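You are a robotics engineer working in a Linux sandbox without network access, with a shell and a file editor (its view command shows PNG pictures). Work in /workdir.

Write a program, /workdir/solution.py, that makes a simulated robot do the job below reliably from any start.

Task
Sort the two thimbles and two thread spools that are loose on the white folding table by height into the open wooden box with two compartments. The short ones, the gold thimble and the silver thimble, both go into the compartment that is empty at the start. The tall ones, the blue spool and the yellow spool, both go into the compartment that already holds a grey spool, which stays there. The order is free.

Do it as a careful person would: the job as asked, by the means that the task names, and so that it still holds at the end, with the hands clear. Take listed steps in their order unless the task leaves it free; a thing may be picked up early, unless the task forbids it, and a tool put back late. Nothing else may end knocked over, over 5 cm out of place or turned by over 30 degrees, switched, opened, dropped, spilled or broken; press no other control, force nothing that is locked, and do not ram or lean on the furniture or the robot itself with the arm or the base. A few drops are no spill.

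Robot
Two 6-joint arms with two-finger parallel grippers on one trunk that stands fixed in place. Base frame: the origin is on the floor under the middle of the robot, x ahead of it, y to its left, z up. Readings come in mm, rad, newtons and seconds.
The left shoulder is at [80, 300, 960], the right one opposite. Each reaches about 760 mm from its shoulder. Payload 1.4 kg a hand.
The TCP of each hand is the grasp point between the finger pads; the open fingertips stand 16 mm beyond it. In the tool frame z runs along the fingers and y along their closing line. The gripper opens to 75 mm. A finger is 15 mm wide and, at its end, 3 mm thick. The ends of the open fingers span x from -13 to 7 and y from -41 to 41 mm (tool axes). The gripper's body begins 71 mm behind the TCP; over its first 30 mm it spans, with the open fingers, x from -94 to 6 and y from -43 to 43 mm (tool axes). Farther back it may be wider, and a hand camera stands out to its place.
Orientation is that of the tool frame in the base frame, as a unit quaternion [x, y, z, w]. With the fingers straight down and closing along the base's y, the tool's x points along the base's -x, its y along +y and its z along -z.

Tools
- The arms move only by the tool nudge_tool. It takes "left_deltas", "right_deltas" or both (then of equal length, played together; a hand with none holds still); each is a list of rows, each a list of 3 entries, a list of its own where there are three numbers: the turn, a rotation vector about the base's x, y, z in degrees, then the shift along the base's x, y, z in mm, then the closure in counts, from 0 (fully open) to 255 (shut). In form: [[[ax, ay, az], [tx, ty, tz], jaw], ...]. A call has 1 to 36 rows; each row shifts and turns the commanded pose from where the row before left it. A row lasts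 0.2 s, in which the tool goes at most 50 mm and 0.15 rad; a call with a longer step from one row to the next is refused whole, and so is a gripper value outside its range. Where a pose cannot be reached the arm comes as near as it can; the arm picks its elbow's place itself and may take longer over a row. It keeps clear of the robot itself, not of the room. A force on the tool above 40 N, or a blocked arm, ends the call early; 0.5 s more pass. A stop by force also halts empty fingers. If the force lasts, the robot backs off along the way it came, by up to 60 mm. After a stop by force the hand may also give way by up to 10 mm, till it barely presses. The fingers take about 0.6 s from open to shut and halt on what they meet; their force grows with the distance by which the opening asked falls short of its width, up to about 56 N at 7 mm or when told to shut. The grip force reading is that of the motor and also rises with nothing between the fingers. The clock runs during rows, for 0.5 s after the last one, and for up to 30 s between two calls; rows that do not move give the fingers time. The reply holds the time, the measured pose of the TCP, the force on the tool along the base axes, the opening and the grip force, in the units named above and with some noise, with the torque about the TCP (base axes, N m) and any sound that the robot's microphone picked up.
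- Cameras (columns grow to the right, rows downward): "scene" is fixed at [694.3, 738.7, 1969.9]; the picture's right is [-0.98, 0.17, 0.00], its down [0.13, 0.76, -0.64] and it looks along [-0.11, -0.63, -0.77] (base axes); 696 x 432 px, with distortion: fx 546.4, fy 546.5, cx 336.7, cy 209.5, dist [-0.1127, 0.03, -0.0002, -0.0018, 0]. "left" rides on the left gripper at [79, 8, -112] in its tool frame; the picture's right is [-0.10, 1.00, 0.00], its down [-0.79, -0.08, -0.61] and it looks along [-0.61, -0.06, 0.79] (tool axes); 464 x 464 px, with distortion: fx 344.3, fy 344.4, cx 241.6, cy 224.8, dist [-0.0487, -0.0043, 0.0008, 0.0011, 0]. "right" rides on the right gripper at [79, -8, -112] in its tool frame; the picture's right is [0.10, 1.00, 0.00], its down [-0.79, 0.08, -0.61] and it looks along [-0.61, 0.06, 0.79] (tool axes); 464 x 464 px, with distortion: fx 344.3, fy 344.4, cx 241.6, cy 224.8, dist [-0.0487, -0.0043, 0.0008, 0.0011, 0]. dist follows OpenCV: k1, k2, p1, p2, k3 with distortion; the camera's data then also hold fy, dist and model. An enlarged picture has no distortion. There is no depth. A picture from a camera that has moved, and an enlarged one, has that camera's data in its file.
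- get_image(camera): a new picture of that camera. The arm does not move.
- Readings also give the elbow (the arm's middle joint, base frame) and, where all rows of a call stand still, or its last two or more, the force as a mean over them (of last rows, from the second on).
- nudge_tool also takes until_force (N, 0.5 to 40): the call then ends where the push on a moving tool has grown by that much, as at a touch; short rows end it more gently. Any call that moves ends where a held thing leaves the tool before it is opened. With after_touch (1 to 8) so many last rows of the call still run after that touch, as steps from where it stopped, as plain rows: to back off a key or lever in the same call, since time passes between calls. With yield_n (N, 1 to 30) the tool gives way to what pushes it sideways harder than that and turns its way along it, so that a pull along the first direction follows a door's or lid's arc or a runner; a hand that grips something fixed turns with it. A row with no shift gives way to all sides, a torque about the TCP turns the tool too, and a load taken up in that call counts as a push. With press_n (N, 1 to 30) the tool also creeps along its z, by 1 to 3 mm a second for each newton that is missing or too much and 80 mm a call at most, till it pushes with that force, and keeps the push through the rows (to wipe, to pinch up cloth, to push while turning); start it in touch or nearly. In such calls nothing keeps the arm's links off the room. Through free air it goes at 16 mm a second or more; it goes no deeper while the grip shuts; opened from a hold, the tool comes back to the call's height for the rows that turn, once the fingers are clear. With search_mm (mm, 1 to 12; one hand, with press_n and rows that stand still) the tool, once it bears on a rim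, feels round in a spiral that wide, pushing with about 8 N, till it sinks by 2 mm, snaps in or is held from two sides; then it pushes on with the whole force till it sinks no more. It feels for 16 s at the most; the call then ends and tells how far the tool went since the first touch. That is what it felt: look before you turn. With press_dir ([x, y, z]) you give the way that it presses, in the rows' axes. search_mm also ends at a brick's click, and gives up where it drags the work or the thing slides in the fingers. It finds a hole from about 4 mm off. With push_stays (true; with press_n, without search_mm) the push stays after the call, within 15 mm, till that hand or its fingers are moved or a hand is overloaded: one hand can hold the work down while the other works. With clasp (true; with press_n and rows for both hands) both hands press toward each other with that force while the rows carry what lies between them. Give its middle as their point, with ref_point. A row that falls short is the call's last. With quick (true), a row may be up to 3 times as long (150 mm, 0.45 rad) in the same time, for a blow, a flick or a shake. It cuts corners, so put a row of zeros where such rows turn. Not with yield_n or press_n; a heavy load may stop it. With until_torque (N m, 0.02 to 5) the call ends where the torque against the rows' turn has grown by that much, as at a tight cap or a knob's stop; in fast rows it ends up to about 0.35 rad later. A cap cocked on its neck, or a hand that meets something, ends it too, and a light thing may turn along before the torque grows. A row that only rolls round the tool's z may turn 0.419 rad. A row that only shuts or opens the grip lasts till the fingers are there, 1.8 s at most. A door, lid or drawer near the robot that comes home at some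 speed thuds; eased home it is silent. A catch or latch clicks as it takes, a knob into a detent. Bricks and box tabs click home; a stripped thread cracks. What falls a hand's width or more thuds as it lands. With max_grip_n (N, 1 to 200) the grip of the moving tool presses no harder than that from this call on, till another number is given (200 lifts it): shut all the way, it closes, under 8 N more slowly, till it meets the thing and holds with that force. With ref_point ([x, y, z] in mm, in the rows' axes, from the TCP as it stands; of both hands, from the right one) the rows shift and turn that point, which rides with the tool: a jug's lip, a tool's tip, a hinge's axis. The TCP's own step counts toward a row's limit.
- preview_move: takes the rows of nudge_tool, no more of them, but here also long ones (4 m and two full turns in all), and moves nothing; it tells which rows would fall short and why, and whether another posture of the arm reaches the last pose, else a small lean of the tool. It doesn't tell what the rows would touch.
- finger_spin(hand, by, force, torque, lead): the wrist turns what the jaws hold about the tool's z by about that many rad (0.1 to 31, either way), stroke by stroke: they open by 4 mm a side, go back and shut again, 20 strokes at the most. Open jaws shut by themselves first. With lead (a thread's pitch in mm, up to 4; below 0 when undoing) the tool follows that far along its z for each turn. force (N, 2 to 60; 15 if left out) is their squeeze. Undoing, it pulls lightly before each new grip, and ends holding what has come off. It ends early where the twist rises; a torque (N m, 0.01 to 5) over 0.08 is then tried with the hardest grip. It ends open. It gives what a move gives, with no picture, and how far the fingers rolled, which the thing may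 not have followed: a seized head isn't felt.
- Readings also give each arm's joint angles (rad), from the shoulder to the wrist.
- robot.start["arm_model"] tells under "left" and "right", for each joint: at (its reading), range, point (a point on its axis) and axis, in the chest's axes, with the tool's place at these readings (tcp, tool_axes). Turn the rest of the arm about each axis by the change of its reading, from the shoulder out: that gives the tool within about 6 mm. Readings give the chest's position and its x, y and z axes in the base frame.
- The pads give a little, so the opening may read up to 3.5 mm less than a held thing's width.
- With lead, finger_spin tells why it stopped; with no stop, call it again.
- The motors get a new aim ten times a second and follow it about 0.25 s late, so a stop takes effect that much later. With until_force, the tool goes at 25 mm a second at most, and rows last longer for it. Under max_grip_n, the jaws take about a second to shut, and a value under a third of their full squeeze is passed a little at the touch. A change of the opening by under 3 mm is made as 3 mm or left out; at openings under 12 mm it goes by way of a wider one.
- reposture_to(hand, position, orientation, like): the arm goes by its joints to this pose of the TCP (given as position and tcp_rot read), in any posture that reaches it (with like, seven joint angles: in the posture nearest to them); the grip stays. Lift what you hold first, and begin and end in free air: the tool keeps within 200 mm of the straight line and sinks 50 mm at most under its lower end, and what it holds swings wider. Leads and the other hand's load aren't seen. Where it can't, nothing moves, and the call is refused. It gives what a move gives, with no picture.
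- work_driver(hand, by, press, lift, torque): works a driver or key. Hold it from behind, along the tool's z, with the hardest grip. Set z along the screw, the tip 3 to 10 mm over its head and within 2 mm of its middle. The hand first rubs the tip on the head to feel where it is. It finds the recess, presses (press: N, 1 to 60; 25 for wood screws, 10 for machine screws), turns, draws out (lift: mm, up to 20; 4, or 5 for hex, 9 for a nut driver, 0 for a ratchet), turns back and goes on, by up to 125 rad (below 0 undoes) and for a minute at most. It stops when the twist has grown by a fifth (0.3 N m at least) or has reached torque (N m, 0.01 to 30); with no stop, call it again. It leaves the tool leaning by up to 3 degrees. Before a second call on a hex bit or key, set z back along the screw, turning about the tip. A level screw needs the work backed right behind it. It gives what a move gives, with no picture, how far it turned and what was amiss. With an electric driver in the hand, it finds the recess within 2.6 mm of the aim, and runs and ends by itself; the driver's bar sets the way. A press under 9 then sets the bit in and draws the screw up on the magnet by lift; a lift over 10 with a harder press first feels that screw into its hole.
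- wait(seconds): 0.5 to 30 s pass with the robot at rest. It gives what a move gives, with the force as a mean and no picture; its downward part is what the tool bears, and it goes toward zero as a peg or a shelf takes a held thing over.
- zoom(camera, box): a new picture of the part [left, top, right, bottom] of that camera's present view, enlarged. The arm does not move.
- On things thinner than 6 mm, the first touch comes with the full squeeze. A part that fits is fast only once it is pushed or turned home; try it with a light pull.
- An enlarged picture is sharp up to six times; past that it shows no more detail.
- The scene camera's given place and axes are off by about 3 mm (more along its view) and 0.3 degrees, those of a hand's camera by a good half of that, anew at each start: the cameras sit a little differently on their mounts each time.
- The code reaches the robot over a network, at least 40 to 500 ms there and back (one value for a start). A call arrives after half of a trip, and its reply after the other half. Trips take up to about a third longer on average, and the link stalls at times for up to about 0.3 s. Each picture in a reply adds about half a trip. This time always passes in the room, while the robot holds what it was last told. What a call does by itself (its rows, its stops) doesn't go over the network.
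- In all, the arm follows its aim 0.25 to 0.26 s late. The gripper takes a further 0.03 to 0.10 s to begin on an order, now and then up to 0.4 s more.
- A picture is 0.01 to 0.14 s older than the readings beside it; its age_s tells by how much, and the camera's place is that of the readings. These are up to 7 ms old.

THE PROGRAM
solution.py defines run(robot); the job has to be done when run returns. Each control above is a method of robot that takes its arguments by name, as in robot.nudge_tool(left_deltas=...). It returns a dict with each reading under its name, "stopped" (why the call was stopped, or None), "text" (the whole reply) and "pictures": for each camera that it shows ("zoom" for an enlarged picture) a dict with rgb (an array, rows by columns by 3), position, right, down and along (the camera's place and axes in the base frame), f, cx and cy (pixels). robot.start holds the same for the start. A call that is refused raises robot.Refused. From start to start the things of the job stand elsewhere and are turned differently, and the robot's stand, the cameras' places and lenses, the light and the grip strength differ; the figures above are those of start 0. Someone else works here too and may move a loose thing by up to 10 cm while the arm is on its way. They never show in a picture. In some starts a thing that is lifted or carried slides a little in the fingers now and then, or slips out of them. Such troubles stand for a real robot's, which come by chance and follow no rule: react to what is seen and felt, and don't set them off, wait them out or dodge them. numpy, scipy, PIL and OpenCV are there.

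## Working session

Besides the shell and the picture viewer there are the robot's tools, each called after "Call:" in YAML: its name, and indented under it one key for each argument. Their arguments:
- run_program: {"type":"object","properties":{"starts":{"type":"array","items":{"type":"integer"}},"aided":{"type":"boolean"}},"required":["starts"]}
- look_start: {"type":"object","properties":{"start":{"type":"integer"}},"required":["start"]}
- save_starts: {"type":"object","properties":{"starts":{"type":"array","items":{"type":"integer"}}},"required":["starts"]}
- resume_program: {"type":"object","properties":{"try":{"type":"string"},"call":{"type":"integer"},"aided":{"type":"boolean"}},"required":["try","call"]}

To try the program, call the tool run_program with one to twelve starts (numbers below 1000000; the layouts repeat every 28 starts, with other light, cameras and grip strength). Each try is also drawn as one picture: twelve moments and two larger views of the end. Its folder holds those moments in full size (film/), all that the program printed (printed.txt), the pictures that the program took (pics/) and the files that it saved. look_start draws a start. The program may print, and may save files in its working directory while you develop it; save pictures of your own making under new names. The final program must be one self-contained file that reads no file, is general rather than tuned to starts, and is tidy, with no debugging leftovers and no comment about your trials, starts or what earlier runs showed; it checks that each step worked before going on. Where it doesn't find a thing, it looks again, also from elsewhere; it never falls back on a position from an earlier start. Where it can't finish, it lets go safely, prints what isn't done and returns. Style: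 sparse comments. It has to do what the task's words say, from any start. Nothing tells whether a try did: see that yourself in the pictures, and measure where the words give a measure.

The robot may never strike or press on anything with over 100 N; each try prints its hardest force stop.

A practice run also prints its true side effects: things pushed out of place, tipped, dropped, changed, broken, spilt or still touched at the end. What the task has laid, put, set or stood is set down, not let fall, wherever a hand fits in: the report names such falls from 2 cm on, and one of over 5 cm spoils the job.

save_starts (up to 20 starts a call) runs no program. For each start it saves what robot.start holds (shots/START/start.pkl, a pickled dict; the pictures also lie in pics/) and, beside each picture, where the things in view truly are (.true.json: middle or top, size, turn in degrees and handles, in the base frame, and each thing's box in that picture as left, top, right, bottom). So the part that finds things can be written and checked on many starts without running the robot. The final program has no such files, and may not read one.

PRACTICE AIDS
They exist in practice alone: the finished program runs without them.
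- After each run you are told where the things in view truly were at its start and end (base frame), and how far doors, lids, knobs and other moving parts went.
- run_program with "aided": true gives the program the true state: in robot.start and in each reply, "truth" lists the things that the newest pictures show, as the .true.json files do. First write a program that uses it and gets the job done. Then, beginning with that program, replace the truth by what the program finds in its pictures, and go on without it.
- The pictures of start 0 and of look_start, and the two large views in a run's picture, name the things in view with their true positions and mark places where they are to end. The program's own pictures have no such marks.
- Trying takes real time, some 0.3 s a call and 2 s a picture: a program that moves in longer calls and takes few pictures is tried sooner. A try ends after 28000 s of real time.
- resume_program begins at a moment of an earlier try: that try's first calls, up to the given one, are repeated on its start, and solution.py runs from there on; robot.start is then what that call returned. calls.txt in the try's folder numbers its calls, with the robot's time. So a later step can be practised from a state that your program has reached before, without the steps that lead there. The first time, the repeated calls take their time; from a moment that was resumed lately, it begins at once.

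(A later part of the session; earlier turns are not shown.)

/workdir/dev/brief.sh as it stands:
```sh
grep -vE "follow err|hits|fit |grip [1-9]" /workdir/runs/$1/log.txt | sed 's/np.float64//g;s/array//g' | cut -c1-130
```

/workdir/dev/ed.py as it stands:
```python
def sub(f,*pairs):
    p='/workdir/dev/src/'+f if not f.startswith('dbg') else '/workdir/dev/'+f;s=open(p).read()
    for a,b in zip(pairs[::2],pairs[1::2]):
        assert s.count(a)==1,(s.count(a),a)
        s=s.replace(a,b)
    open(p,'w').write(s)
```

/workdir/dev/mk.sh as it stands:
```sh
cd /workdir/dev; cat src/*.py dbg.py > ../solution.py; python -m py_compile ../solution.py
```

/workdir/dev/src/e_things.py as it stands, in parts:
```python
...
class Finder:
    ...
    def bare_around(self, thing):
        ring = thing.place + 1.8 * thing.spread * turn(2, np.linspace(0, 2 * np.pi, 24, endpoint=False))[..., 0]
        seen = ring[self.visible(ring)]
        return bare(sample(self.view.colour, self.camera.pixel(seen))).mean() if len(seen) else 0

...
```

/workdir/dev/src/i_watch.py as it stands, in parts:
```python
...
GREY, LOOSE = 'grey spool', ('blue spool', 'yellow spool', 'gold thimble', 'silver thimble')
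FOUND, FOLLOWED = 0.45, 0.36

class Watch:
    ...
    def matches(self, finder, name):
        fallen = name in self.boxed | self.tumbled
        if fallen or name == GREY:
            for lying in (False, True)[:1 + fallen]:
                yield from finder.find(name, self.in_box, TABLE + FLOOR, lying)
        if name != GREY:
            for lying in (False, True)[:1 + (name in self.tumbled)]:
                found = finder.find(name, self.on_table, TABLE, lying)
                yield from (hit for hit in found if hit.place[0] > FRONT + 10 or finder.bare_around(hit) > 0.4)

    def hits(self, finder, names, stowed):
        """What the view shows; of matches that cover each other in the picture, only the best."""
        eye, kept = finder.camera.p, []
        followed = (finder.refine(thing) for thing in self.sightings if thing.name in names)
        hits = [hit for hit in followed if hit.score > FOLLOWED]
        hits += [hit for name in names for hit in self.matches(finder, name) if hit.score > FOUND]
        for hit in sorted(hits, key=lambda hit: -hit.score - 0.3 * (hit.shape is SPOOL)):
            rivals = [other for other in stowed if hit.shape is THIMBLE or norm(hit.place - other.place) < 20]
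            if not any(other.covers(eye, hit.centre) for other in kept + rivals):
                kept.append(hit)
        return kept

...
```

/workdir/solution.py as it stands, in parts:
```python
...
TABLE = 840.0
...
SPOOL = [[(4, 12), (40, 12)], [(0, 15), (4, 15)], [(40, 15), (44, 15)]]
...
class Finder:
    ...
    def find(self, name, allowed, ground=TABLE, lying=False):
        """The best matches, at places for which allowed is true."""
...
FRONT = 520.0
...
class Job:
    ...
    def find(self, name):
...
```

```bash
cd /workdir/dev/src; cat j_job.py; cat ../dbg.py
```

```text
# ---------------------------------------------------------------- the job

THIMBLE_REACH, SPOOL_REACH = 575.0, 590.0


def lane(thing):
    """Where a hand comes from to take the thing."""
    base = min(map(foot, SIGN), key=lambda base: norm(base - thing.place))
    return thing.place + np.outer(np.linspace(0, 0.25, 8), (base - thing.place) * (1, 1, 0))


class Job:
    def __init__(self, robot):
        self.robot, self.survey = robot, Survey(robot.start)
        self.arms = {side: Arm(robot, self.survey, side) for side in SIGN}
        self.watch = Watch(self.survey)
        self.searches = {name: self.search(name) for name in SHAPES}
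        self.stowed, self.tries = {}, dict.fromkeys(SHAPES, 0)
        self.held = self.home = self.goal = self.table = self.tall_half = None
        self.fall, self.hauls = 6, 0

    @property
    def box(self):
        return self.survey.box

    @property
    def todo(self):
        return [name for name in LOOSE if name not in self.stowed]

    def half(self, name):
        return self.tall_half if SHAPES[name] is SPOOL else -self.tall_half

    def riding(self, thing, box):
        """The thing where it would be if the box had this pose."""
        if self.watch.half(thing):
            thing = copy.copy(thing)
            thing.place = from_box(box, into_box(self.box, thing.place))
        return thing

    def contents(self, box):
        return [Thing(name, from_box(box, place), heading) for name, (place, heading) in self.stowed.items()]

    def room(self, box, but=None):
        loose = [self.riding(thing, box) for thing in self.watch.sightings if thing.name != but]
        return Room(box, self.contents(box) + loose)

    # ------------------------------------------------------------ getting about

    def hand(self, arm):
        return hand(arm.side, arm.width, self.held.load if self.held and self.held.side == arm.side else ())

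    def rise(self, arm):
        """Brings the hand up into free air, unless it is there."""
        balls, (p, R) = self.hand(arm), arm.pose
        if Room(self.box, [], AIR).clearance(balls, p[None], R[None]) < 6:
            rooms = (self.room(self.box), 2), (Room(self.box, []), 1), (Room(self.box, []), -20)
            ways = (corridor(self.survey, arm.side, room, balls, p, R, 20, need) for room, need in rooms)
            way = next(filter(None, ways), None)
            if way is None:
                raise Trouble(f'the {arm.side} hand has no way up')
            arm.follow(way[0][1:], way[1][1:])

    def go(self, arm, posture):
        if np.isnan(posture).any():
            raise Trouble(f'the {arm.side} arm is too short')
        if travel(arm.side, arm.q, posture) > 15:
            self.rise(arm)
            room = Room(self.box, [], AIR)
            arm.move(route(self.survey, arm.side, room, self.hand(arm)[::2], arm.q, posture), posture)

    def rest(self, but=None):
        for arm in self.arms.values():
            if arm is not but:
                self.go(arm, inverse(arm.side, np.array([250, 330 * SIGN[arm.side], 945]), attitude(0, 0)))

    def approach(self, arm, way):
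        self.rest(but=arm)
        self.go(arm, self.survey.joints(arm.side, way[0][-1], way[1][-1], -0.03))

    # ------------------------------------------------------------ looking

    def scene(self, points=None):
        if points is None:
            return View(self.robot.get_image(camera='scene')['pictures']['scene'], self.box)
        picture = self.robot.start['pictures']['scene']
        u, size = Camera(picture).pixel(points), np.array(picture['rgb'].shape[1::-1]) - 1
        half = size * np.clip(((np.ptp(u, axis=0) + 16) / size).max(), 1 / 6, 1) / 2
        middle = np.clip((u.min(0) + u.max(0)) / 2, half, size - half)
        window = np.r_[middle - half, middle + half].astype(int).tolist()
        return View(self.robot.zoom(camera='scene', box=window)['pictures']['zoom'], self.box)

    def box_corners(self):
        return from_box(self.box, grid((-HALF_X, HALF_X), (-HALF_Y, HALF_Y), (0, RIM)))

    def study(self, view):
        """Takes in what the view shows, and tells whether the box was where expected."""
        fits = self.survey.update(view)
        held = self.held and self.held.thing.name
        names = [name for name in SHAPES if name not in self.stowed and name != held]
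        self.watch.observe(view, names, self.contents(self.box))
        return fits

    def face(self, arm, targets, distance, shunned=()):
        posture = plan_view(self.survey, arm, Room(self.box, [], AIR), targets, distance, shunned)
        if posture is None:
            raise Trouble(f'the {arm.side} camera has no place to look from')
        self.rest(but=arm)
        self.go(arm, posture)

    def find_box(self):
        for arm in (None, None, *self.arms.values()):
            if arm:
                self.go(arm, inverse(arm.side, np.array([360, 240 * SIGN[arm.side], 1060]),
                                     attitude(-0.4 * SIGN[arm.side], rad(25))))
            view = arm.look() if arm else self.scene()
            score, pose = search_box(view, self.survey.camera(view))
            if score > 0.5:
                self.survey.expect_box(pose, 30 if arm else 12, 0.06)
                if self.survey.update(view):
                    return
            self.rest()
        raise Trouble('the box was not found')

    def calibrate(self, arm):
        eyes, fits = [], 0
        while fits < 2:
            if len(eyes) == 6:
                raise Trouble(f"the {arm.side} camera's pictures don't match the box")
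            targets = np.r_[self.box_corners(), from_box(self.box, grid((-160, 90), (-130, 130), (0, 200)))]
            self.face(arm, targets, 400 - 40 * fits, eyes)
            view = arm.look()
            eyes.append(view.camera.p)
            if self.survey.update(view):
                fits += 1
                self.watch.observe(view, LOOSE)

    def scan_box(self):
        self.rest()
        return self.study(self.scene(self.box_corners()))

    def scan(self):
        """Looks the table over with the scene camera."""
        self.rest()
        for y in (-200, 70, 340):
            self.study(self.scene(grid((460, 830), (y - 155, y + 155), [TABLE + 15])))

    def inspect(self, area, distance, eyes, arm=None):
        """Looks at an area with a hand's camera, from elsewhere than the eyes."""
        arm = arm or min(self.arms.values(), key=lambda arm: norm(area.mean(0) - foot(arm.side)))
        self.face(arm, area, distance, eyes)
        view = arm.look()
        eyes.append(view.camera.p)
        self.study(view)

    def box_floor(self, half):
        return from_box(self.box, grid((-45, 0, 45), half * np.array([25, 65, 105]), [20]))

    def search(self, name, lost_at=None):
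        """Yields ever further looks that may show a lost thing, the likeliest first."""
        eyes = []
        for _ in range(3):
            yield self.scan_box
            if name != GREY:
                yield self.scan
                self.watch.tumbled.add(name)
            areas = [self.box_floor(half) for half in (1, -1)]
            for x, y in grid((560, 720), (-260, -60, 140, 340)) if name != GREY else ():
                patch = grid((x - 70, x, x + 70), (y - 90, y, y + 90), [TABLE + 10])
                areas.append(patch[gap_to_box(self.box, patch) > 10])
            areas = [area for area in areas if len(area) > 2]
            if lost_at is not None:
                areas.sort(key=lambda area: norm(area.mean(0) - lost_at))
            for area in areas:
                yield functools.partial(self.inspect, area, 270, eyes)

    def lose(self, name, place):
        self.watch.tumbled.add(name)
        self.searches[name] = self.search(name, place)

    def find(self, name):
        while not self.watch.best(name):
            look = next(self.searches[name], None)
            if look is None:
                break
            look()
        return self.watch.best(name)

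    def litter(self, P):
        """Where the scene picture shows something other than bare table."""
        camera = self.survey.camera(self.table)
        seen = in_sight(self.box, camera.p, P) & (gap_to_box(self.box, P) > 10)
        return seen & ~bare(sample(self.table.colour, camera.pixel(P)))

    def get_to_know(self):
        self.find_box()
        for arm in self.arms.values():
            self.calibrate(arm)
        self.scan()
        self.table = self.scene()
        grey = self.find(GREY)
        if grey is None:
            raise Trouble('the grey spool was not found')
        self.tall_half = self.watch.half(grey)
        self.stow(grey)

    def stow(self, thing):
        self.stowed[thing.name] = into_box(self.box, thing.place), thing.heading
        self.watch.forget(thing.name)

    # ------------------------------------------------------------ taking and setting down

    def grasps(self, thing, box):
        room, thing = self.room(box, thing.name), self.riding(thing, box)
        found = (plan_grasp(self.survey, side, room, thing, self.tries[thing.name] // 2) for side in SIGN)
        return sorted(filter(None, found), key=lambda grasp: norm(thing.place - foot(grasp.side)))

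    def stowing(self, grasp, box, highest):
        name = grasp.thing.name
        spots = from_box(box, grid(np.arange(-54, 37, 6), self.half(name) * np.arange(18, 109, 6), [FLOOR]))
        costs = np.maximum(46 - norm(spots - from_box(box, self.stowed[GREY][0]), axis=1), 0) / 2
        pair = sum(SHAPES[other] is SHAPES[name] for other in self.todo) > 1
        return plan_setting(self.survey, self.room(box, name), grasp, spots, costs, pair, highest)

    def gap_to_haul(self, P, goal):
        return np.min([gap_to_box(stage, P) for stage in np.linspace(self.box, goal, 8)], 0)

    def parking(self, grasp):
        """A place on the table that is out of the way and easy to take a thing from."""
        spots = grid(np.arange(FRONT + 25, 720, 15), np.arange(-400, 450, 15), [TABLE])
        gap = self.gap_to_haul(spots, self.box if self.goal is None else self.goal)
        reach = norm((spots - foot(grasp.side))[:, :2], axis=1)
        lanes = np.concatenate([lane(thing) for thing in self.watch.sightings] + [[foot(grasp.side)]])
        apart = norm(spots[:, None] - lanes, axis=2).min(1)
        costs = 8 * self.litter(spots[:, None] + grid((-22, 0, 22), (-22, 0, 22), [0])).mean(1)
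        costs += norm(spots - grasp.thing.place, axis=1) / 60 + np.maximum(70 - np.minimum(gap, apart - 20), 0) / 12
        costs += np.maximum(FRONT + 50 - spots[:, 0], 0) / 12
        best = ranked(-costs, (gap > 40) & (apart > 55) & (reach > 400) & (reach < 640))[:60]
        return plan_setting(self.survey, self.room(self.box), grasp, spots[best], costs[best], False, 1)

    def holds(self, grasp):
        girth = np.ptp(grasp.load[:, 1])
        return 0.45 * girth < self.arms[grasp.side].width < girth + 4

    def aim(self, grasp, planned):
        """Looks at the thing, and gives the shift of the grasp that meets it or, at full stretch, nearly."""
        thing, (P, R) = grasp.thing, grasp.down
        self.study(self.arms[grasp.side].look())
        if thing not in self.watch.sightings or norm(thing.place - planned) > 15:
            raise Trouble(f'the {thing.name} is not where it was')
        room, balls = self.room(self.box, thing.name), hand(grasp.side, grasp.width)
        for short in (0, 2, 4, 6):
            shift = thing.place - planned - short * np.cross(R[0, :, 1], UP)
            reached = np.isfinite(self.survey.joints(grasp.side, P + shift, R, -0.03)).all()
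            if reached and room.clearance(balls, P + shift, R).min() > 1:
                return shift
        raise Trouble(f'the way to the {thing.name} is not free')

    def take(self, grasp):
        arm, thing, (P, R) = self.arms[grasp.side], grasp.thing, grasp.down
        planned = thing.place.copy()
        self.tries[thing.name] += 1
        self.approach(arm, grasp.down)
        arm.grip(grasp.width)
        arm.follow(P[:3:-1] + self.aim(grasp, planned), R[:3:-1], tolerance=4)
        shift = self.aim(grasp, planned)
        arm.follow(P[4::-1] + shift, R[4::-1], pace=10, tolerance=2.2)
        arm.grip(0)
        self.watch.forget(thing.name)
        if not self.holds(grasp):
            self.lose(thing.name, thing.place)
            arm.grip(grasp.width)
            raise Trouble(f'the {thing.name} was missed')
        p, turned = arm.pose
        grasp.load = (thing.rings() - p) @ turned
        grasp.load[:, 1] -= grasp.load[:, 1].mean()
        grasp.up = grasp.up[0] + shift, grasp.up[1]
        self.held = grasp
        arm.follow(grasp.up[0][1:], grasp.up[1][1:])

    def set_down(self, setting):
        grasp, (P, R) = self.held, setting.way
        arm, thing = self.arms[grasp.side], Thing(grasp.thing.name, setting.spot)
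        for stage, options in ((slice(None, 7, -1), {'tolerance': 3}), (slice(7, 1, -1), {'pace': 12, 'tolerance': 3}),
                               (slice(1, None, -1), {'pace': 8})):
            arm.follow(P[stage], R[stage], **options)
            if not self.holds(grasp):
                raise Trouble(f'the {thing.name} slipped out')
        arm.grip(setting.width)
        if grasp.thing.heading is not None:
            thing.heading = grasp.thing.heading + Rotation.from_matrix(R[0] @ grasp.down[1][0].T).as_euler('xyz')[2]
        self.held, self.searches[thing.name] = None, self.search(thing.name, thing.place)
        self.watch.sightings.append(thing)
        arm.follow(P[1:], R[1:])
        return thing

    def put_back(self):
        setting = SimpleNamespace(way=self.held.up, spot=self.held.thing.place, width=self.held.width)
        self.approach(self.arms[self.held.side], setting.way)
        self.set_down(setting)

    def unload(self):
        """Sets the held thing down in its compartment or, if that is out of reach, on the table."""
        arm, box = self.arms[self.held.side], self.box
        setting = self.stowing(self.held, box, self.fall + 5) or self.parking(self.held)
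        if setting is None:
            return self.put_back()
        self.approach(arm, setting.way)
        if not self.holds(self.held):
            raise Trouble(f'the {self.held.thing.name} slipped out')
        if setting.spot[2] == TABLE:
            return self.set_down(setting)
        self.watch.boxed.add(self.held.thing.name)
        if not self.study(arm.look()) and not self.survey.update(self.scene(self.box_corners())):
            self.rest()
            self.find_box()
            self.approach(arm, setting.way)
        shift = from_box(self.box, into_box(box, setting.spot)) - setting.spot
        if norm(shift) > 8:
            raise Trouble('the box is not where it was')
        setting.way, setting.spot = (setting.way[0] + shift, setting.way[1]), setting.spot + shift
        self.confirm(arm, self.set_down(setting))

    def confirm(self, arm, thing):
        """Looks where a thing that was let go inside its compartment has come to rest."""
        half, eyes, seen = self.half(thing.name), [], []
        arm.grip(60)
        for area in (thing.rings()[::3], self.box_floor(half), self.box_floor(half)):
            self.inspect(area, 220, eyes, arm)
            seen = [it for it in self.watch.sightings if it.name == thing.name and self.watch.half(it) == half]
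            if any(it.weight > 0.1 for it in seen):
                break
        self.stow(max(seen, key=lambda it: it.weight, default=thing))

    # ------------------------------------------------------------ drawing the box near and putting it back

    def in_the_way(self, things, goal):
        return [thing for thing in things if not self.watch.half(thing) and
                self.gap_to_haul(thing.place, goal) < min(thing.spread + 14, gap_to_box(self.box, thing.place) - 1)]

    def choose_goal(self, grasps):
        """The pose of the box that serves the most things, for the least shifting and clearing."""
        at_hand = [thing for thing in grasps if grasps[thing]]
        step = 10 if at_hand else 30
        goals = self.box + grid(np.arange(-240, 31, step), np.arange(-150, 91, step), [0])
        goals = goals[(goals[:, 0] - HALF_X > FRONT - 10) & (norm(goals - self.box, axis=1) > 15)]
        costs, served = norm(goals - self.box, axis=1), np.zeros(len(goals))
        for k, goal in enumerate(goals):
            costs[k] += sum(70 if grasps[thing] else np.inf for thing in self.in_the_way(grasps, goal))
            costs[k] += 400 * self.litter(from_box(goal, grid(np.arange(-60, 61, 30), (-140, 140), [0]))).mean()
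        for thing in at_hand:
            wall = goals[:, :2] + (WALL - HALF_X, HALF_Y / 2 * self.half(thing.name))
            reach = np.min([norm(wall - foot(grasp.side)[:2], axis=1) for grasp in grasps[thing]], 0)
            served += reach < (SPOOL_REACH if thing.shape is SPOOL else THIMBLE_REACH)

        def serves(goal, thing):
            if not grasps[thing]:
                return self.grasps(thing, goal)
            return any(self.stowing(grasp, goal + (5, 0, 0), self.fall) for grasp in grasps[thing])

        best = goals[ranked(1000 * served - costs, np.isfinite(costs))]
        for enough, some in ((all, best[:30]), (any, best[:60:2])) if at_hand else ((any, best),):
            for goal in some:
                if enough(serves(goal, thing) for thing in at_hand or grasps):
                    if plan_haul(self.survey, [], self.box, goal):
                        return goal
        return None

    def haul(self, goal):
        plans = (plan_haul(self.survey, self.watch.sightings, self.box, goal + lag * (goal - self.box))
                 for lag in (0.05, 0))
        plan = next(filter(None, plans), None)
        if plan is None:
            raise Trouble('there is no way to slide the box')
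        arm, before = self.arms[plan.side], self.box
        self.approach(arm, plan.down)
        arm.grip(PINCH_WIDTH)
        self.study(arm.look())
        shift = np.r_[(self.box - before)[:2], 0]
        if norm(shift) > 10 or self.in_the_way(self.watch.sightings, goal):
            raise Trouble('things have changed around the box')
        arm.follow(plan.down[0][::-1] + shift, plan.down[1][::-1], pace=12, tolerance=3)
        before, start, bias = self.box, arm.pose[0], arm.bias
        self.watch.sightings = [thing for thing in self.watch.sightings if not self.watch.half(thing)]
        try:
            arm.grip(0, force=45)
            if not 3 < arm.width < 12:
                raise Trouble("the box's wall was missed")
            arm.follow(plan.along[0][1:] + shift, plan.along[1][1:], pace=6, tolerance=5)
        finally:
            self.survey.expect_box(before + np.r_[(arm.pose[0] - start)[:2], 0], 10, 0.1)
            arm.bias = bias
            arm.move(arm.q)
            arm.grip(PINCH_WIDTH)
        arm.follow(plan.up[0][1:] + arm.pose[0] - plan.up[0][0], plan.up[1][1:])
        self.rest()
        self.table = self.scene()
        if not self.survey.update(self.scene(self.box_corners())):
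            self.find_box()

    def draw_near(self, grasps):
        """One step toward having the box where the things can be set down in it."""
        for thing in grasps:
            if not grasps[thing] and not thing.inspected:
                thing.inspected = True
                self.tries[thing.name] += 1
                return self.inspect(thing.rings()[::3], 220, [])
        if self.goal is None and self.hauls < 5:
            self.goal = self.choose_goal(grasps)
        if self.goal is None:
            self.fall = 26
            self.watch.sightings = [thing for thing in self.watch.sightings if grasps.get(thing)]
            raise Trouble('the things left and the box are not both within reach')
        blocking = self.in_the_way(grasps, self.goal)
        blocking += [thing for thing in grasps if grasps[thing] and not self.grasps(thing, self.goal)]
        if not blocking and not plan_haul(self.survey, self.watch.sightings, self.box, self.goal):
            blocking = [thing for thing in grasps if thing.place[0] < self.box[0] - HALF_X]
        for thing in blocking:
            if grasps[thing] and self.tries[thing.name] < 6:
                return self.take(min(grasps[thing], key=lambda it: not self.stowing(it, self.goal, self.fall)))
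        self.home = self.box if self.home is None else self.home
        goal, self.goal, self.hauls = self.goal, None, self.hauls + 1
        self.haul(goal)
        self.fall = max(self.fall, 11)

    def box_astray(self):
        error = np.zeros(3) if self.home is None else self.box - self.home
        return norm(error[:2]) > 18 or abs(error[2]) > 0.14

    # ------------------------------------------------------------ the whole

    def step(self):
        if self.held:
            return self.unload()
        things = [thing for thing in map(self.find, self.todo) if thing]
        if not things:
            raise Trouble('nothing more was found')
        for thing in things:
            if self.watch.half(thing) == self.half(thing.name):
                return self.stow(thing)
        grasps = {}
        for thing in sorted(things, key=lambda it: (self.tries[it.name] // 3, it.shape is SPOOL, it.place[0])):
            grasps[thing] = self.grasps(thing, self.box)
            for grasp in grasps[thing]:
                if self.stowing(grasp, self.box, self.fall):
                    return self.take(grasp)
        self.draw_near(grasps)

    def recover(self):
        """Notes a thing that has slipped out, and brings the hands into free air."""
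        if self.held and not self.holds(self.held):
            self.lose(self.held.thing.name, self.arms[self.held.side].pose[0])
            self.held = None
        for arm in self.arms.values():
            self.rise(arm)
            if arm.width < 20 and not self.held:
                arm.grip(60)

    def persist(self, action, needed, patience):
        for _ in range(50):
            try:
                self.recover()
                if patience <= 0 or not needed():
                    return
                action()
            except (Trouble, self.robot.Refused) as trouble:
                print('Trouble:', trouble)
                patience -= 1

    def work(self):
        self.persist(self.get_to_know, lambda: self.tall_half is None, 2)
        self.persist(self.step, lambda: self.tall_half and self.todo, 14)
        self.persist(self.put_back, lambda: self.held, 3)
        self.persist(lambda: self.haul(self.home), self.box_astray, 4)
        self.rest()


def run(robot):
    job = Job(robot)
    try:
        job.work()
    except (Trouble, robot.Refused) as trouble:
        print('Giving up:', trouble)
    for name in job.todo:
        print(f'Not done: the {name} is not in its compartment.')
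    if job.box_astray():
        print('Not done: the box is not back in its place.')


# ---- dev only
import pickle, time, traceback
_LOG=open('log.txt','w');_V=[];_T0=time.time()
np.set_printoptions(precision=1,suppress=True,linewidth=220)
def _p(*a): print(*a,file=_LOG,flush=True)
def _wrap(cls,name,before=None,after=None):
    f=getattr(cls,name)
    def g(self,*a,**k):
        if before: before(self,*a,**k)
        r=f(self,*a,**k)
        if after: after(self,r,*a,**k)
        return r
    setattr(cls,name,g)
def _t(t): return '%s%s%s %.2f'%(t.name[:4],t.place[:2].round().astype(int),'' if t.heading is None else 'L%d'%np.degrees(t.heading),t.score)
_N=[0,0.]
class _R:
    def __init__(s,r): s._r=r;s.start=r.start;s.Refused=r.Refused
    def __getattr__(s,n):
        f=getattr(s._r,n)
        def g(**k):
            r=f(**k);_N[0]+=1;_N[1]=r.get('t',_N[1])
            if r.get('stopped'): _p('   STOP',n,r['stopped'])
            return r
        return g
def _vi(self,r,picture,box,arm=None):
    self.n=_N[0];self.rgb=picture['rgb'];self.pic=picture
    self.arm=arm and dict(side=arm.side,q=arm.q,motors=arm.motors,width=arm.width)
_wrap(View,'__init__',after=_vi)
def _ub(self,v): self.last=None;v.before=(self.mean.copy(),self.cov.copy())
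def _ua(self,r,v):
    _p('  #%d fit'%v.n,v.side,r,'-' if self.last is None else '%d/%d z%d'%self.last[:3],'box',self.box*(1,1,57.3))
    _V.append(dict(n=v.n,pic=v.pic,arm=v.arm,before=v.before,mean=self.mean.copy(),ok=r,home=self.home))
_wrap(Survey,'update',_ub,_ua)
_wrap(Watch,'hits',after=lambda s,r,f,n,st:_p('  #%d hits'%f.view.n,*[_t(t)+',' for t in r]))
def _say(n): return lambda s,*a,**k:_p('#%d t%.0f (%.0f)'%(_N[0],_N[1],time.time()-_T0),n,*[('%s %s tilt%.0f w%d'%(x.side,_t(x.thing),np.degrees(x.tilt),x.width) if hasattr(x,'thing') else _t(x) if isinstance(x,Thing) else x if isinstance(x,str) or isinstance(x,np.ndarray) and x.ndim==1 else '') for x in a])
for n in('take','unload','haul','scan','stow','find_box','inspect','put_back'): _wrap(Job,n,_say(n))
_wrap(Job,'choose_goal',after=lambda s,r,*a:_p('  goal',r))
def _st(s,r,g,*a,**k):
    if s.held: _p('  setting',r and ('fall',r.fall,into_box(s.box,r.spot),r.spot,'tilt %.0f'%np.degrees(np.arccos(-r.way[1][0][2,2]))))
_wrap(Job,'stowing',after=_st);_wrap(Job,'parking',after=_st)
_wrap(Arm,'grip',after=lambda s,r,w,**k:_p('  #%d grip %d -> %.1f at'%(_N[0],w,s.width),s.pose[0]))
_wrap(Arm,'follow',after=lambda s,r,P,R,**k:_p('  #%d follow err'%_N[0],s.pose[0]-P[-1]) if 'tolerance' in k or k.get('pace')==8 else None)
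_wrap(Trouble,'__init__',before=lambda s,*a:_p('  TROUBLE',*a))
_run=run
def run(robot):
    try: _run(_R(robot))
    except Exception: traceback.print_exc(file=_LOG);print(traceback.format_exc()[-500:])
    finally: _LOG.close();pickle.dump(_V,open('views.pkl','wb'))
```

```bash
cd /workdir/dev; cat ed.py; cat t26.py; python - <<'E'
from ed import sub
sub('i_watch.py',
"""        hits += [hit for name in names for hit in self.matches(finder, name) if hit.score > FOUND]
        for hit in sorted(hits, key=lambda hit: -hit.score - 0.3 * (hit.shape is SPOOL)):
""",
"""        hits += [hit for name in names for hit in self.matches(finder, name) if hit.score > FOUND]
        for hit in sorted(hits, key=lambda hit: -hit.score - 0.3 * (hit.shape is SPOOL) - 0.04 * (hit.heading is None)):
""",
"""                found = finder.find(name, self.on_table, TABLE, lying)
                yield from (hit for hit in found if hit.place[0] > FRONT + 10 or finder.bare_around(hit) > 0.4)
""",
"""                for hit in finder.find(name, self.on_table, TABLE, lying):
                    doubtful = hit.place[0] < FRONT + 10 and finder.bare_around(hit) < 0.4
                    if not doubtful and hit.score > PLAIN * (lying and name.startswith('silver')):
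                        yield hit
""",
"FOUND, FOLLOWED = 0.45, 0.36","PLAIN, FOUND, FOLLOWED = 0.62, 0.45, 0.36  # Scores: with no colour or stance to tell by; new; known.")
E
sh mk.sh; head -c 300 ../solution.py
```

```text
def sub(f,*pairs):
    p='/workdir/dev/src/'+f if not f.startswith('dbg') else '/workdir/dev/'+f;s=open(p).read()
    for a,b in zip(pairs[::2],pairs[1::2]):
        assert s.count(a)==1,(s.count(a),a)
        s=s.replace(a,b)
    open(p,'w').write(s)
from env import *
# every hit with all names tumbled; shows those that are not near a known place
for run,step in (('014_start45',2),('014_start49',1),('014_start41',2)):
    V=views(run);out=[]
    for n in list(V)[4::step]:
        S,v=load(V[n]);W=Watch(S);W.tumbled={'silver thimble','gold thimble'};F=Finder(v,S.camera(v),S.box)
        H=W.hits(F,LOOSE,[Thing(GREY,from_box(S.box,np.array([33,-41,6.])))])
        out+=['%d:%s%s%s%.0f'%(n,h.name[0],tuple(h.place[:2].round().astype(int).tolist()),'L' if h.heading is not None else '',100*h.score) for h in H if h.shape is THIMBLE]
    print(run,' '.join(out).replace(', ',','),flush=True)
import copy
import functools
import itertools
from types import SimpleNamespace

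import cv2
import numpy as np
from scipy.spatial import ConvexHull
from scipy.spatial.transform import Rotation

TABLE, FRONT = 840.0, 520.0  # The table's height, and how far off its front edge may be.
SIGN = {'left': 
```

Call:
run_program:
  starts: [56,59,60,70]

```text
start 56: the program ran to its end; ended at 369 s after 163 calls; force stops 0; side effects: none; picture: runs/017_start56/film.png
truly, at the start (base frame, mm): thimble middle [630.0, 128.0, 851.0], turned -110.0 degrees; thread spool middle [579.0, -87.0, 862.0], turned -85.0 degrees; mending box right half top [750.0, -95.0, 846.0], turned 90.0 degrees; thimble middle [539.0, 60.0, 851.0], turned -54.0 degrees; thread spool middle [650.0, -243.0, 862.0], turned 23.0 degrees; bandanna middle [685.0, 392.0, 841.0], its own corners [[793.0, 297.0, 841.0], [782.0, 494.0, 841.0], [584.0, 483.0, 841.0], [595.0, 286.0, 841.0]], 100% lying open; pillow slip middle [767.0, -420.0, 841.0], its own corners [[951.0, -559.0, 841.0], [953.0, -296.0, 841.0], [591.0, -287.0, 841.0], [588.0, -550.0, 843.0]], 100% lying open; folding table clothespin drawer middle [735.0, 450.0, 734.0], slid to 0.0 (shut 0.0, open 320.0); mending box middle [750.0, -31.0, 882.0], turned -90.0 degrees; washcloth middle [686.0, 632.0, 843.0], its own corners [[797.0, 518.0, 843.0], [802.0, 736.0, 843.0], [583.0, 742.0, 843.0], [577.0, 524.0, 844.0]], 100% lying open; folding table mending drawer middle [735.0, -50.0, 734.0], slid to 0.0 (shut 0.0, open 320.0); folding table odd sock drawer middle [735.0, -550.0, 734.0], slid to 0.0 (shut 0.0, open 320.0); thread spool middle [783.0, -72.0, 868.0], turned -93.0 degrees
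truly, at the end (base frame, mm): thimble middle [738.0, 44.0, 857.0], turned -72.0 degrees; thread spool middle [758.0, -103.0, 868.0], turned -109.0 degrees; mending box right half top [749.0, -88.0, 846.0], turned 92.0 degrees; thimble middle [768.0, 45.0, 857.0], turned -33.0 degrees; thread spool middle [712.0, -73.0, 868.0], turned 24.0 degrees
truly, parts that move: folding table clothespin drawer slides from 0 (shut) to 320 (open) mm: 0 at the start, 0 to 0 on the way, 0 at the end; folding table mending drawer slides from 0 (shut) to 320 (open) mm: 0 at the start, 0 to 0 on the way, 0 at the end; folding table odd sock drawer slides from 0 (shut) to 320 (open) mm: 0 at the start, 0 to 0 on the way, 0 at the end; mending box left lid turns from 0 (shut) to 94 (open) degrees: 94 at the start, 93.8 to 94 on the way, 93.9 at the end; mending box right lid turns from 0 (shut) to 94 (open) degrees: 94 at the start, 93.8 to 94 on the way, 93.9 at the end; spray bottle trigger turns from 0 (shut) to 20 (open) degrees: -0 at the start, -0 to -0 on the way, -0 at the end

start 59: the program ran to its end; ended at 411 s after 172 calls; force stops 0; side effects: none; picture: runs/017_start59/film.png
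truly, at the start (base frame, mm): thimble middle [638.0, 264.0, 851.0], turned 79.0 degrees; mending box left half top [767.0, 114.0, 846.0], turned 90.0 degrees; thread spool middle [575.0, -30.0, 862.0], turned 68.0 degrees; mending box right half top [767.0, -14.0, 846.0], turned 90.0 degrees; thimble middle [609.0, 82.0, 851.0], turned -91.0 degrees; thread spool middle [746.0, -136.0, 862.0], turned -147.0 degrees; bandanna middle [635.0, 442.0, 841.0], its own corners [[743.0, 347.0, 841.0], [732.0, 544.0, 841.0], [534.0, 533.0, 841.0], [545.0, 336.0, 841.0]], 100% lying open; pillow slip middle [717.0, -370.0, 841.0], its own corners [[901.0, -509.0, 841.0], [903.0, -246.0, 841.0], [541.0, -237.0, 841.0], [538.0, -500.0, 843.0]], 100% lying open; folding table clothespin drawer middle [685.0, 500.0, 734.0], slid to 0.0 (shut 0.0, open 320.0); folding table odd sock drawer middle [685.0, -500.0, 734.0], slid to 0.0 (shut 0.0, open 320.0); folding table mending drawer middle [685.0, 0.0, 734.0], slid to 0.0 (shut 0.0, open 320.0); mending box middle [767.0, 50.0, 882.0], turned -90.0 degrees
truly, at the end (base frame, mm): thimble middle [763.0, 84.0, 857.0], turned 58.0 degrees; mending box left half top [757.0, 103.0, 846.0], turned 87.0 degrees; thread spool middle [792.0, -70.0, 868.0], turned 109.0 degrees; mending box right half top [751.0, -25.0, 846.0], turned 87.0 degrees; thimble middle [735.0, 111.0, 857.0], turned -78.0 degrees; thread spool middle [751.0, -44.0, 868.0], turned -163.0 degrees; bandanna middle [635.0, 442.0, 841.0], its own corners [[743.0, 347.0, 841.0], [732.0, 544.0, 841.0], [534.0, 533.0, 841.0], [545.0, 336.0, 841.0]], 100% lying open
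truly, parts that move: folding table clothespin drawer slides from 0 (shut) to 320 (open) mm: 0 at the start, 0 to 0 on the way, 0 at the end; folding table odd sock drawer slides from 0 (shut) to 320 (open) mm: 0 at the start, 0 to 0 on the way, 0 at the end; folding table mending drawer slides from 0 (shut) to 320 (open) mm: 0 at the start, 0 to 0 on the way, 0 at the end; mending box left lid turns from 0 (shut) to 94 (open) degrees: 94 at the start, 94 to 94 on the way, 94 at the end; mending box right lid turns from 0 (shut) to 94 (open) degrees: 94 at the start, 94 to 94 on the way, 94 at the end; spray bottle trigger turns from 0 (shut) to 20 (open) degrees: -0 at the start, -0 to -0 on the way, -0 at the end

start 60: the program ran to its end; ended at 458 s after 188 calls; force stops 0; side effects: none; picture: runs/017_start60/film.png
truly, at the start (base frame, mm): thimble middle [687.0, 237.0, 851.0], turned -15.0 degrees; mending box left half top [744.0, 114.0, 846.0], turned 90.0 degrees; thread spool middle [606.0, 7.0, 862.0], turned 148.0 degrees; mending box right half top [744.0, -14.0, 846.0], turned 90.0 degrees; thimble middle [636.0, 105.0, 851.0], turned -98.0 degrees; thread spool middle [727.0, -208.0, 862.0], turned 7.0 degrees; bandanna middle [635.0, 442.0, 841.0], its own corners [[743.0, 347.0, 841.0], [732.0, 544.0, 841.0], [534.0, 533.0, 841.0], [545.0, 336.0, 841.0]], 100% lying open; pillow slip middle [717.0, -370.0, 841.0], its own corners [[901.0, -509.0, 841.0], [903.0, -246.0, 841.0], [541.0, -237.0, 841.0], [538.0, -500.0, 843.0]], 100% lying open; folding table odd sock drawer middle [685.0, -500.0, 734.0], slid to 0.0 (shut 0.0, open 320.0); folding table clothespin drawer middle [685.0, 500.0, 734.0], slid to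 0.0 (shut 0.0, open 320.0); mending box middle [744.0, 50.0, 882.0], turned -90.0 degrees; folding table mending drawer middle [685.0, 0.0, 734.0], slid to 0.0 (shut 0.0, open 320.0)
truly, at the end (base frame, mm): thimble middle [749.0, 88.0, 857.0], turned -12.0 degrees; mending box left half top [751.0, 93.0, 846.0], turned 86.0 degrees; thread spool middle [771.0, -79.0, 868.0], turned 146.0 degrees; mending box right half top [743.0, -35.0, 846.0], turned 86.0 degrees; thimble middle [766.0, 55.0, 857.0], turned -138.0 degrees; thread spool middle [737.0, -47.0, 868.0], turned -8.0 degrees; bandanna middle [635.0, 442.0, 841.0], its own corners [[743.0, 347.0, 841.0], [732.0, 544.0, 841.0], [534.0, 533.0, 841.0], [545.0, 336.0, 841.0]], 100% lying open
truly, parts that move: folding table odd sock drawer slides from 0 (shut) to 320 (open) mm: 0 at the start, 0 to 0 on the way, 0 at the end; folding table clothespin drawer slides from 0 (shut) to 320 (open) mm: 0 at the start, 0 to 0 on the way, 0 at the end; folding table mending drawer slides from 0 (shut) to 320 (open) mm: 0 at the start, 0 to 0 on the way, 0 at the end; mending box left lid turns from 0 (shut) to 94 (open) degrees: 94 at the start, 92.6 to 94 on the way, 94 at the end; mending box right lid turns from 0 (shut) to 94 (open) degrees: 94 at the start, 92.7 to 94 on the way, 92.8 at the end

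start 70: the program ran to its end; ended at 284 s after 131 calls; force stops 0; side effects: none; picture: runs/017_start70/film.png
truly, at the start (base frame, mm): thimble middle [680.0, 207.0, 851.0], turned 144.0 degrees; mending box left half top [700.0, 32.0, 846.0], turned 90.0 degrees; thread spool middle [566.0, -51.0, 862.0], turned -24.0 degrees; mending box right half top [700.0, -96.0, 846.0], turned 90.0 degrees; thimble middle [491.0, 140.0, 851.0], turned 149.0 degrees; thread spool middle [659.0, -217.0, 862.0], turned 158.0 degrees; bandanna middle [635.0, 392.0, 841.0], its own corners [[743.0, 297.0, 841.0], [732.0, 494.0, 841.0], [534.0, 483.0, 841.0], [545.0, 286.0, 841.0]], 100% lying open; pillow slip middle [717.0, -420.0, 841.0], its own corners [[901.0, -559.0, 841.0], [903.0, -296.0, 841.0], [541.0, -287.0, 841.0], [538.0, -550.0, 843.0]], 100% lying open; folding table clothespin drawer middle [685.0, 450.0, 734.0], slid to 0.0 (shut 0.0, open 320.0); mending box middle [700.0, -32.0, 882.0], turned -90.0 degrees; thread spool middle [733.0, -73.0, 868.0], turned -93.0 degrees; folding table mending drawer middle [685.0, -50.0, 734.0], slid to 0.0 (shut 0.0, open 320.0); folding table odd sock drawer middle [685.0, -550.0, 734.0], slid to 0.0 (shut 0.0, open 320.0); washcloth middle [636.0, 632.0, 843.0], its own corners [[747.0, 518.0, 843.0], [752.0, 736.0, 843.0], [533.0, 742.0, 843.0], [527.0, 524.0, 844.0]], 100% lying open
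truly, at the end (base frame, mm): thimble middle [689.0, 40.0, 857.0], turned 157.0 degrees; mending box left half top [697.0, 35.0, 846.0], turned 91.0 degrees; thread spool middle [736.0, -119.0, 868.0], turned -61.0 degrees; mending box right half top [699.0, -93.0, 846.0], turned 91.0 degrees; thimble middle [716.0, 20.0, 857.0], turned 156.0 degrees; thread spool middle [701.0, -99.0, 868.0], turned 147.0 degrees; bandanna middle [635.0, 392.0, 841.0], its own corners [[743.0, 297.0, 841.0], [732.0, 494.0, 841.0], [534.0, 483.0, 841.0], [545.0, 286.0, 841.0]], 100% lying open
truly, parts that move: folding table clothespin drawer slides from 0 (shut) to 320 (open) mm: 0 at the start, 0 to 0 on the way, 0 at the end; folding table mending drawer slides from 0 (shut) to 320 (open) mm: 0 at the start, 0 to 0 on the way, 0 at the end; folding table odd sock drawer slides from 0 (shut) to 320 (open) mm: 0 at the start, 0 to 0 on the way, 0 at the end; mending box left lid turns from 0 (shut) to 94 (open) degrees: 94 at the start, 94 to 94 on the way, 94 at the end; mending box right lid turns from 0 (shut) to 94 (open) degrees: 94 at the start, 94 to 94 on the way, 94 at the end; spray bottle trigger turns from 0 (shut) to 20 (open) degrees: -0 at the start, -0 to -0 on the way, -0 at the end
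```

```bash
cd /workdir/dev; for s in 56 59 60 70; do echo == $s; cat ../runs/017_start$s/printed.txt | head; sh brief.sh 017_start$s; done
```

```text
== 56
#2 t5 (6) find_box
#13 t26 (44) scan
#18 t32 (60) stow grey[782 -72] 0.92
  goal [609.7 -41.6  -0. ]
#18 t32 (72) take left silv[539  60] 0.77 tilt40 w45
  #26 grip 0 -> 16.2 at [534.7  61.4 863.3]
#27 t62 (112) unload
  setting None
  setting ('fall', (1.0), ([-145.4,  262.1,    0. ]), ([605., 230., 840.]), 'tilt 40')
#33 t73 (134) take right blue[578 -88] 0.62 tilt40 w56
  #42 grip 0 -> 28.7 at [577.4 -91.1 883.6]
#43 t98 (176) unload
  setting None
  setting ('fall', (1.0), ([-188.7, -307.9,    0. ]), ([ 560., -340.,  840.]), 'tilt 40')
#49 t110 (201) haul [609.7 -41.6  -0. ]
  #54 grip 0 -> 6.9 at [ 728.  -158.3  913.3]
#66 t157 (321) take left silv[605 230] 0.00 tilt40 w44
  #73 grip 0 -> 15.5 at [600.  229.6 862.3]
#74 t175 (350) unload
  setting ('fall', (6.0), ([24., 66.,  6.]), ([637.6,  13.2, 846. ]), 'tilt 44')
#83 t192 (383) inspect    
#85 t195 (388) stow silv[641  12] 0.00
#85 t195 (389) take left gold[631 126] 0.91 tilt40 w45
  #92 grip 0 -> 15.8 at [627.7 126.9 862.3]
#93 t212 (418) unload
  setting ('fall', (6.0), ([ 0., 66.,  6.]), ([613.9,  15. , 846. ]), 'tilt 40')
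#101 t228 (448) inspect    
#103 t233 (456) stow gold[609  15] 0.00
#103 t233 (457) take right blue[ 560 -340] 0.00 tilt40 w56
  #111 grip 0 -> 29.0 at [ 555.  -339.4  881.5]
#112 t256 (492) unload
  setting ('fall', (1.0), ([  6., -78.,   6.]), ([ 611.2, -129.4,  846. ]), 'tilt 40')
#123 t274 (527) inspect    
#125 t278 (534) stow blue[ 612 -130] 0.00
#125 t278 (534) take right yell[ 648 -243] 0.63 tilt40 w56
  #133 grip 0 -> 30.0 at [ 645.8 -242.6  881.8]
#134 t295 (564) unload
  setting ('fall', (1.0), ([-36., -48.,   6.]), ([571.1, -96.9, 846. ]), 'tilt 28')
#143 t312 (598) inspect    
#145 t318 (610) stow yell[570 -98] 0.00
#145 t318 (610) haul [749.6 -32.6  -0. ]
  #151 grip 0 -> 6.9 at [ 583.2 -176.2  912.7]
== 59
#2 t5 (7) find_box
#13 t29 (47) scan
#18 t35 (63) stow grey[799   6] 0.79
  goal [647.6  38.   -0. ]
#18 t35 (90) take left silv[608  81] 0.77 tilt40 w45
  #25 grip 0 -> 16.4 at [604.2  82.6 861.5]
#26 t78 (147) unload
  setting None
  setting ('fall', (1.0), ([-73.4, 181.6,   0. ]), ([695., 230., 840.]), 'tilt 40')
#33 t90 (172) inspect   
#36 t103 (195) take left blue[574 -30] 0.60 tilt40 w56
  #44 grip 0 -> 29.5 at [573.5 -26.6 883.7]
#45 t129 (237) unload
  setting None
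  setting ('fall', (1.0), ([-74.1, 256.3,   0. ]), ([695., 305., 840.]), 'tilt 40')
#52 t143 (267) haul [647.6  38.   -0. ]
  #57 grip 0 -> 7.0 at [750.5 173.8 915.2]
#69 t185 (371) take left gold[636 264] 0.93 tilt40 w45
  #76 grip 0 -> 16.3 at [634.1 264.7 861.9]
#77 t202 (398) unload
  setting ('fall', (6.0), ([18., 42.,  6.]), ([673.5,  93.9, 846. ]), 'tilt 40')
#88 t220 (436) inspect    
#90 t224 (443) stow gold[671  96] 0.00
#90 t224 (443) take left silv[689 231] 0.00 tilt40 w44
  #100 grip 0 -> 16.2 at [682.7 231.9 861.2]
#101 t245 (480) unload
  setting ('fall', (6.0), ([-12.,  66.,   6.]), ([644. , 116.5, 846. ]), 'tilt 32')
#110 t261 (513) inspect    
#112 t266 (522) stow silv[634 119] 0.00
#112 t266 (522) take left blue[688 310] 0.00 tilt40 w56
  #122 grip 0 -> 29.2 at [677.1 311.2 876. ]
#123 t289 (561) unload
  setting ('fall', (16.0), ([ 30., -90.,   6.]), ([694.2, -37.4, 846. ]), 'tilt 60')
#132 t306 (594) inspect    
#134 t312 (606) stow blue[706 -50] 0.00
#134 t312 (606) take right yell[ 744 -138] 0.74 tilt58 w56
  #142 grip 0 -> 30.1 at [ 735.5 -139.1  877.3]
#143 t337 (646) unload
  setting ('fall', (6.0), ([  6., -78.,   6.]), ([669.8, -27.4, 846. ]), 'tilt 52')
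#152 t352 (677) inspect    
#154 t358 (687) stow yell[664 -29] 0.00
#154 t358 (687) haul [767.6  48.3  -0. ]
  #160 grip 0 -> 7.0 at [639.  175.5 910.9]
== 60
#2 t5 (7) find_box
#13 t33 (54) scan
#18 t38 (71) stow grey[776   4] 0.63
  goal [643.9  36.7  -0. ]
#18 t38 (85) take left silv[636 102] 0.50 tilt40 w45
  #25 grip 0 -> 17.3 at [631.6 104.5 861.6]
#26 t75 (133) unload
  setting None
  setting ('fall', (1.0), ([-64.3, 257. ,   0. ]), ([680., 305., 840.]), 'tilt 40')
#33 t89 (159) take left blue[606   5] 0.52 tilt40 w56
  #42 grip 0 -> 28.8 at [602.6   7.8 885.7]
#43 t110 (194) unload
  setting None
  setting ('fall', (1.0), ([-199.7,  346.8,    0. ]), ([545., 395., 840.]), 'tilt 40')
#49 t124 (226) haul [643.9  36.7  -0. ]
  #55 grip 0 -> 6.9 at [730.8 181.6 907.1]
#67 t170 (335) take left silv[680 305] 0.00 tilt40 w45
  #77 grip 0 -> 16.5 at [678.4 293.1 863.7]
#78 t194 (374) unload
  setting ('fall', (6.0), ([24., 48.,  6.]), ([655.5,  95. , 846. ]), 'tilt 44')
#87 t211 (407) inspect    
#89 t215 (414) stow silv[650  85] 0.00
#89 t215 (414) take left gold[689 236] 0.47 tilt42 w45
  #99 grip 0 -> 15.6 at [680.5 228.7 864.8]
#101 t241 (464) unload
  setting ('fall', (1.0), ([12., 72.,  6.]), ([642.1, 117.5, 846. ]), 'tilt 40')
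#111 t258 (499) inspect    
#113 t263 (508) inspect    
#115 t269 (518) stow gold[632 104] 0.51
  goal [614.1  35.6   0. ]
#115 t269 (521) haul [614.1  35.6   0. ]
  #122 grip 0 -> 7.9 at [600.6  45.9 912.3]
#130 t308 (594) take left blue[545 395] 0.00 tilt40 w55
  #138 grip 0 -> 29.1 at [534.6 393.7 882.2]
#139 t327 (623) unload
  setting ('fall', (1.0), ([ 24., -90.,   6.]), ([641.7, -48.5, 846. ]), 'tilt 56')
#147 t345 (660) inspect    
#149 t350 (669) stow blue[651 -54] 0.00
#149 t350 (670) take right yell[ 725 -210] 0.76 tilt48 w56
  #157 grip 0 -> 29.3 at [ 717.2 -208.2  876.9]
#158 t376 (711) unload
  setting ('fall', (1.0), ([ -6., -72.,   6.]), ([610.6, -32.7, 846. ]), 'tilt 44')
#168 t394 (748) inspect    
#170 t401 (759) stow yell[612 -35] 0.00
#170 t401 (759) haul [744.   47.8  -0. ]
  #177 grip 0 -> 6.8 at [599.6 164.3 912.6]
== 70
#2 t5 (7) find_box
#13 t29 (48) scan
#18 t35 (64) stow grey[732 -74] 0.92
  goal [640.3 -12.6  -0. ]
#18 t35 (73) take right blue[565 -50] 0.73 tilt40 w56
  #25 grip 0 -> 29.9 at [560.5 -53.6 880.7]
#26 t60 (106) unload
  setting ('fall', (1.0), ([ 24., -84.,   6.]), ([ 723.2, -117.4,  846. ]), 'tilt 56')
#35 t74 (136) inspect    
#37 t79 (145) stow blue[ 728 -121] 0.00
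#37 t79 (146) take right yell[ 656 -217] 0.69 tilt40 w56
  #45 grip 0 -> 29.1 at [ 652.4 -217.4  881.3]
#46 t101 (180) unload
  setting ('fall', (6.0), ([ -6., -66.,   6.]), ([693.3, -98. , 846. ]), 'tilt 48')
#58 t119 (215) inspect    
#60 t125 (226) stow yell[ 696 -100] 0.00
#60 t125 (228) haul [640.3 -12.6  -0. ]
  #65 grip 0 -> 7.8 at [677.6 -31.  912.4]
#75 t160 (302) take left silv[490 141] 0.72 tilt40 w45
  #82 grip 0 -> 15.6 at [485.3 140.2 863.8]
#83 t179 (329) unload
  setting ('fall', (1.0), ([18., 48.,  6.]), ([663.4,  27.1, 846. ]), 'tilt 44')
#91 t196 (364) inspect    
#93 t202 (374) stow silv[664  26] 0.00
#93 t202 (375) take left gold[681 208] 0.93 tilt40 w44
  #103 grip 0 -> 16.4 at [676.1 207.7 862.7]
#104 t224 (408) unload
  setting ('fall', (11.0), ([-6., 72.,  6.]), ([639.6,  51.9, 846. ]), 'tilt 40')
#112 t238 (435) inspect    
#114 t243 (443) stow gold[638  50] 0.00
#114 t243 (443) haul [699.1 -31.7  -0. ]
  #121 grip 0 -> 7.8 at [624.7 -18.3 914.1]
```

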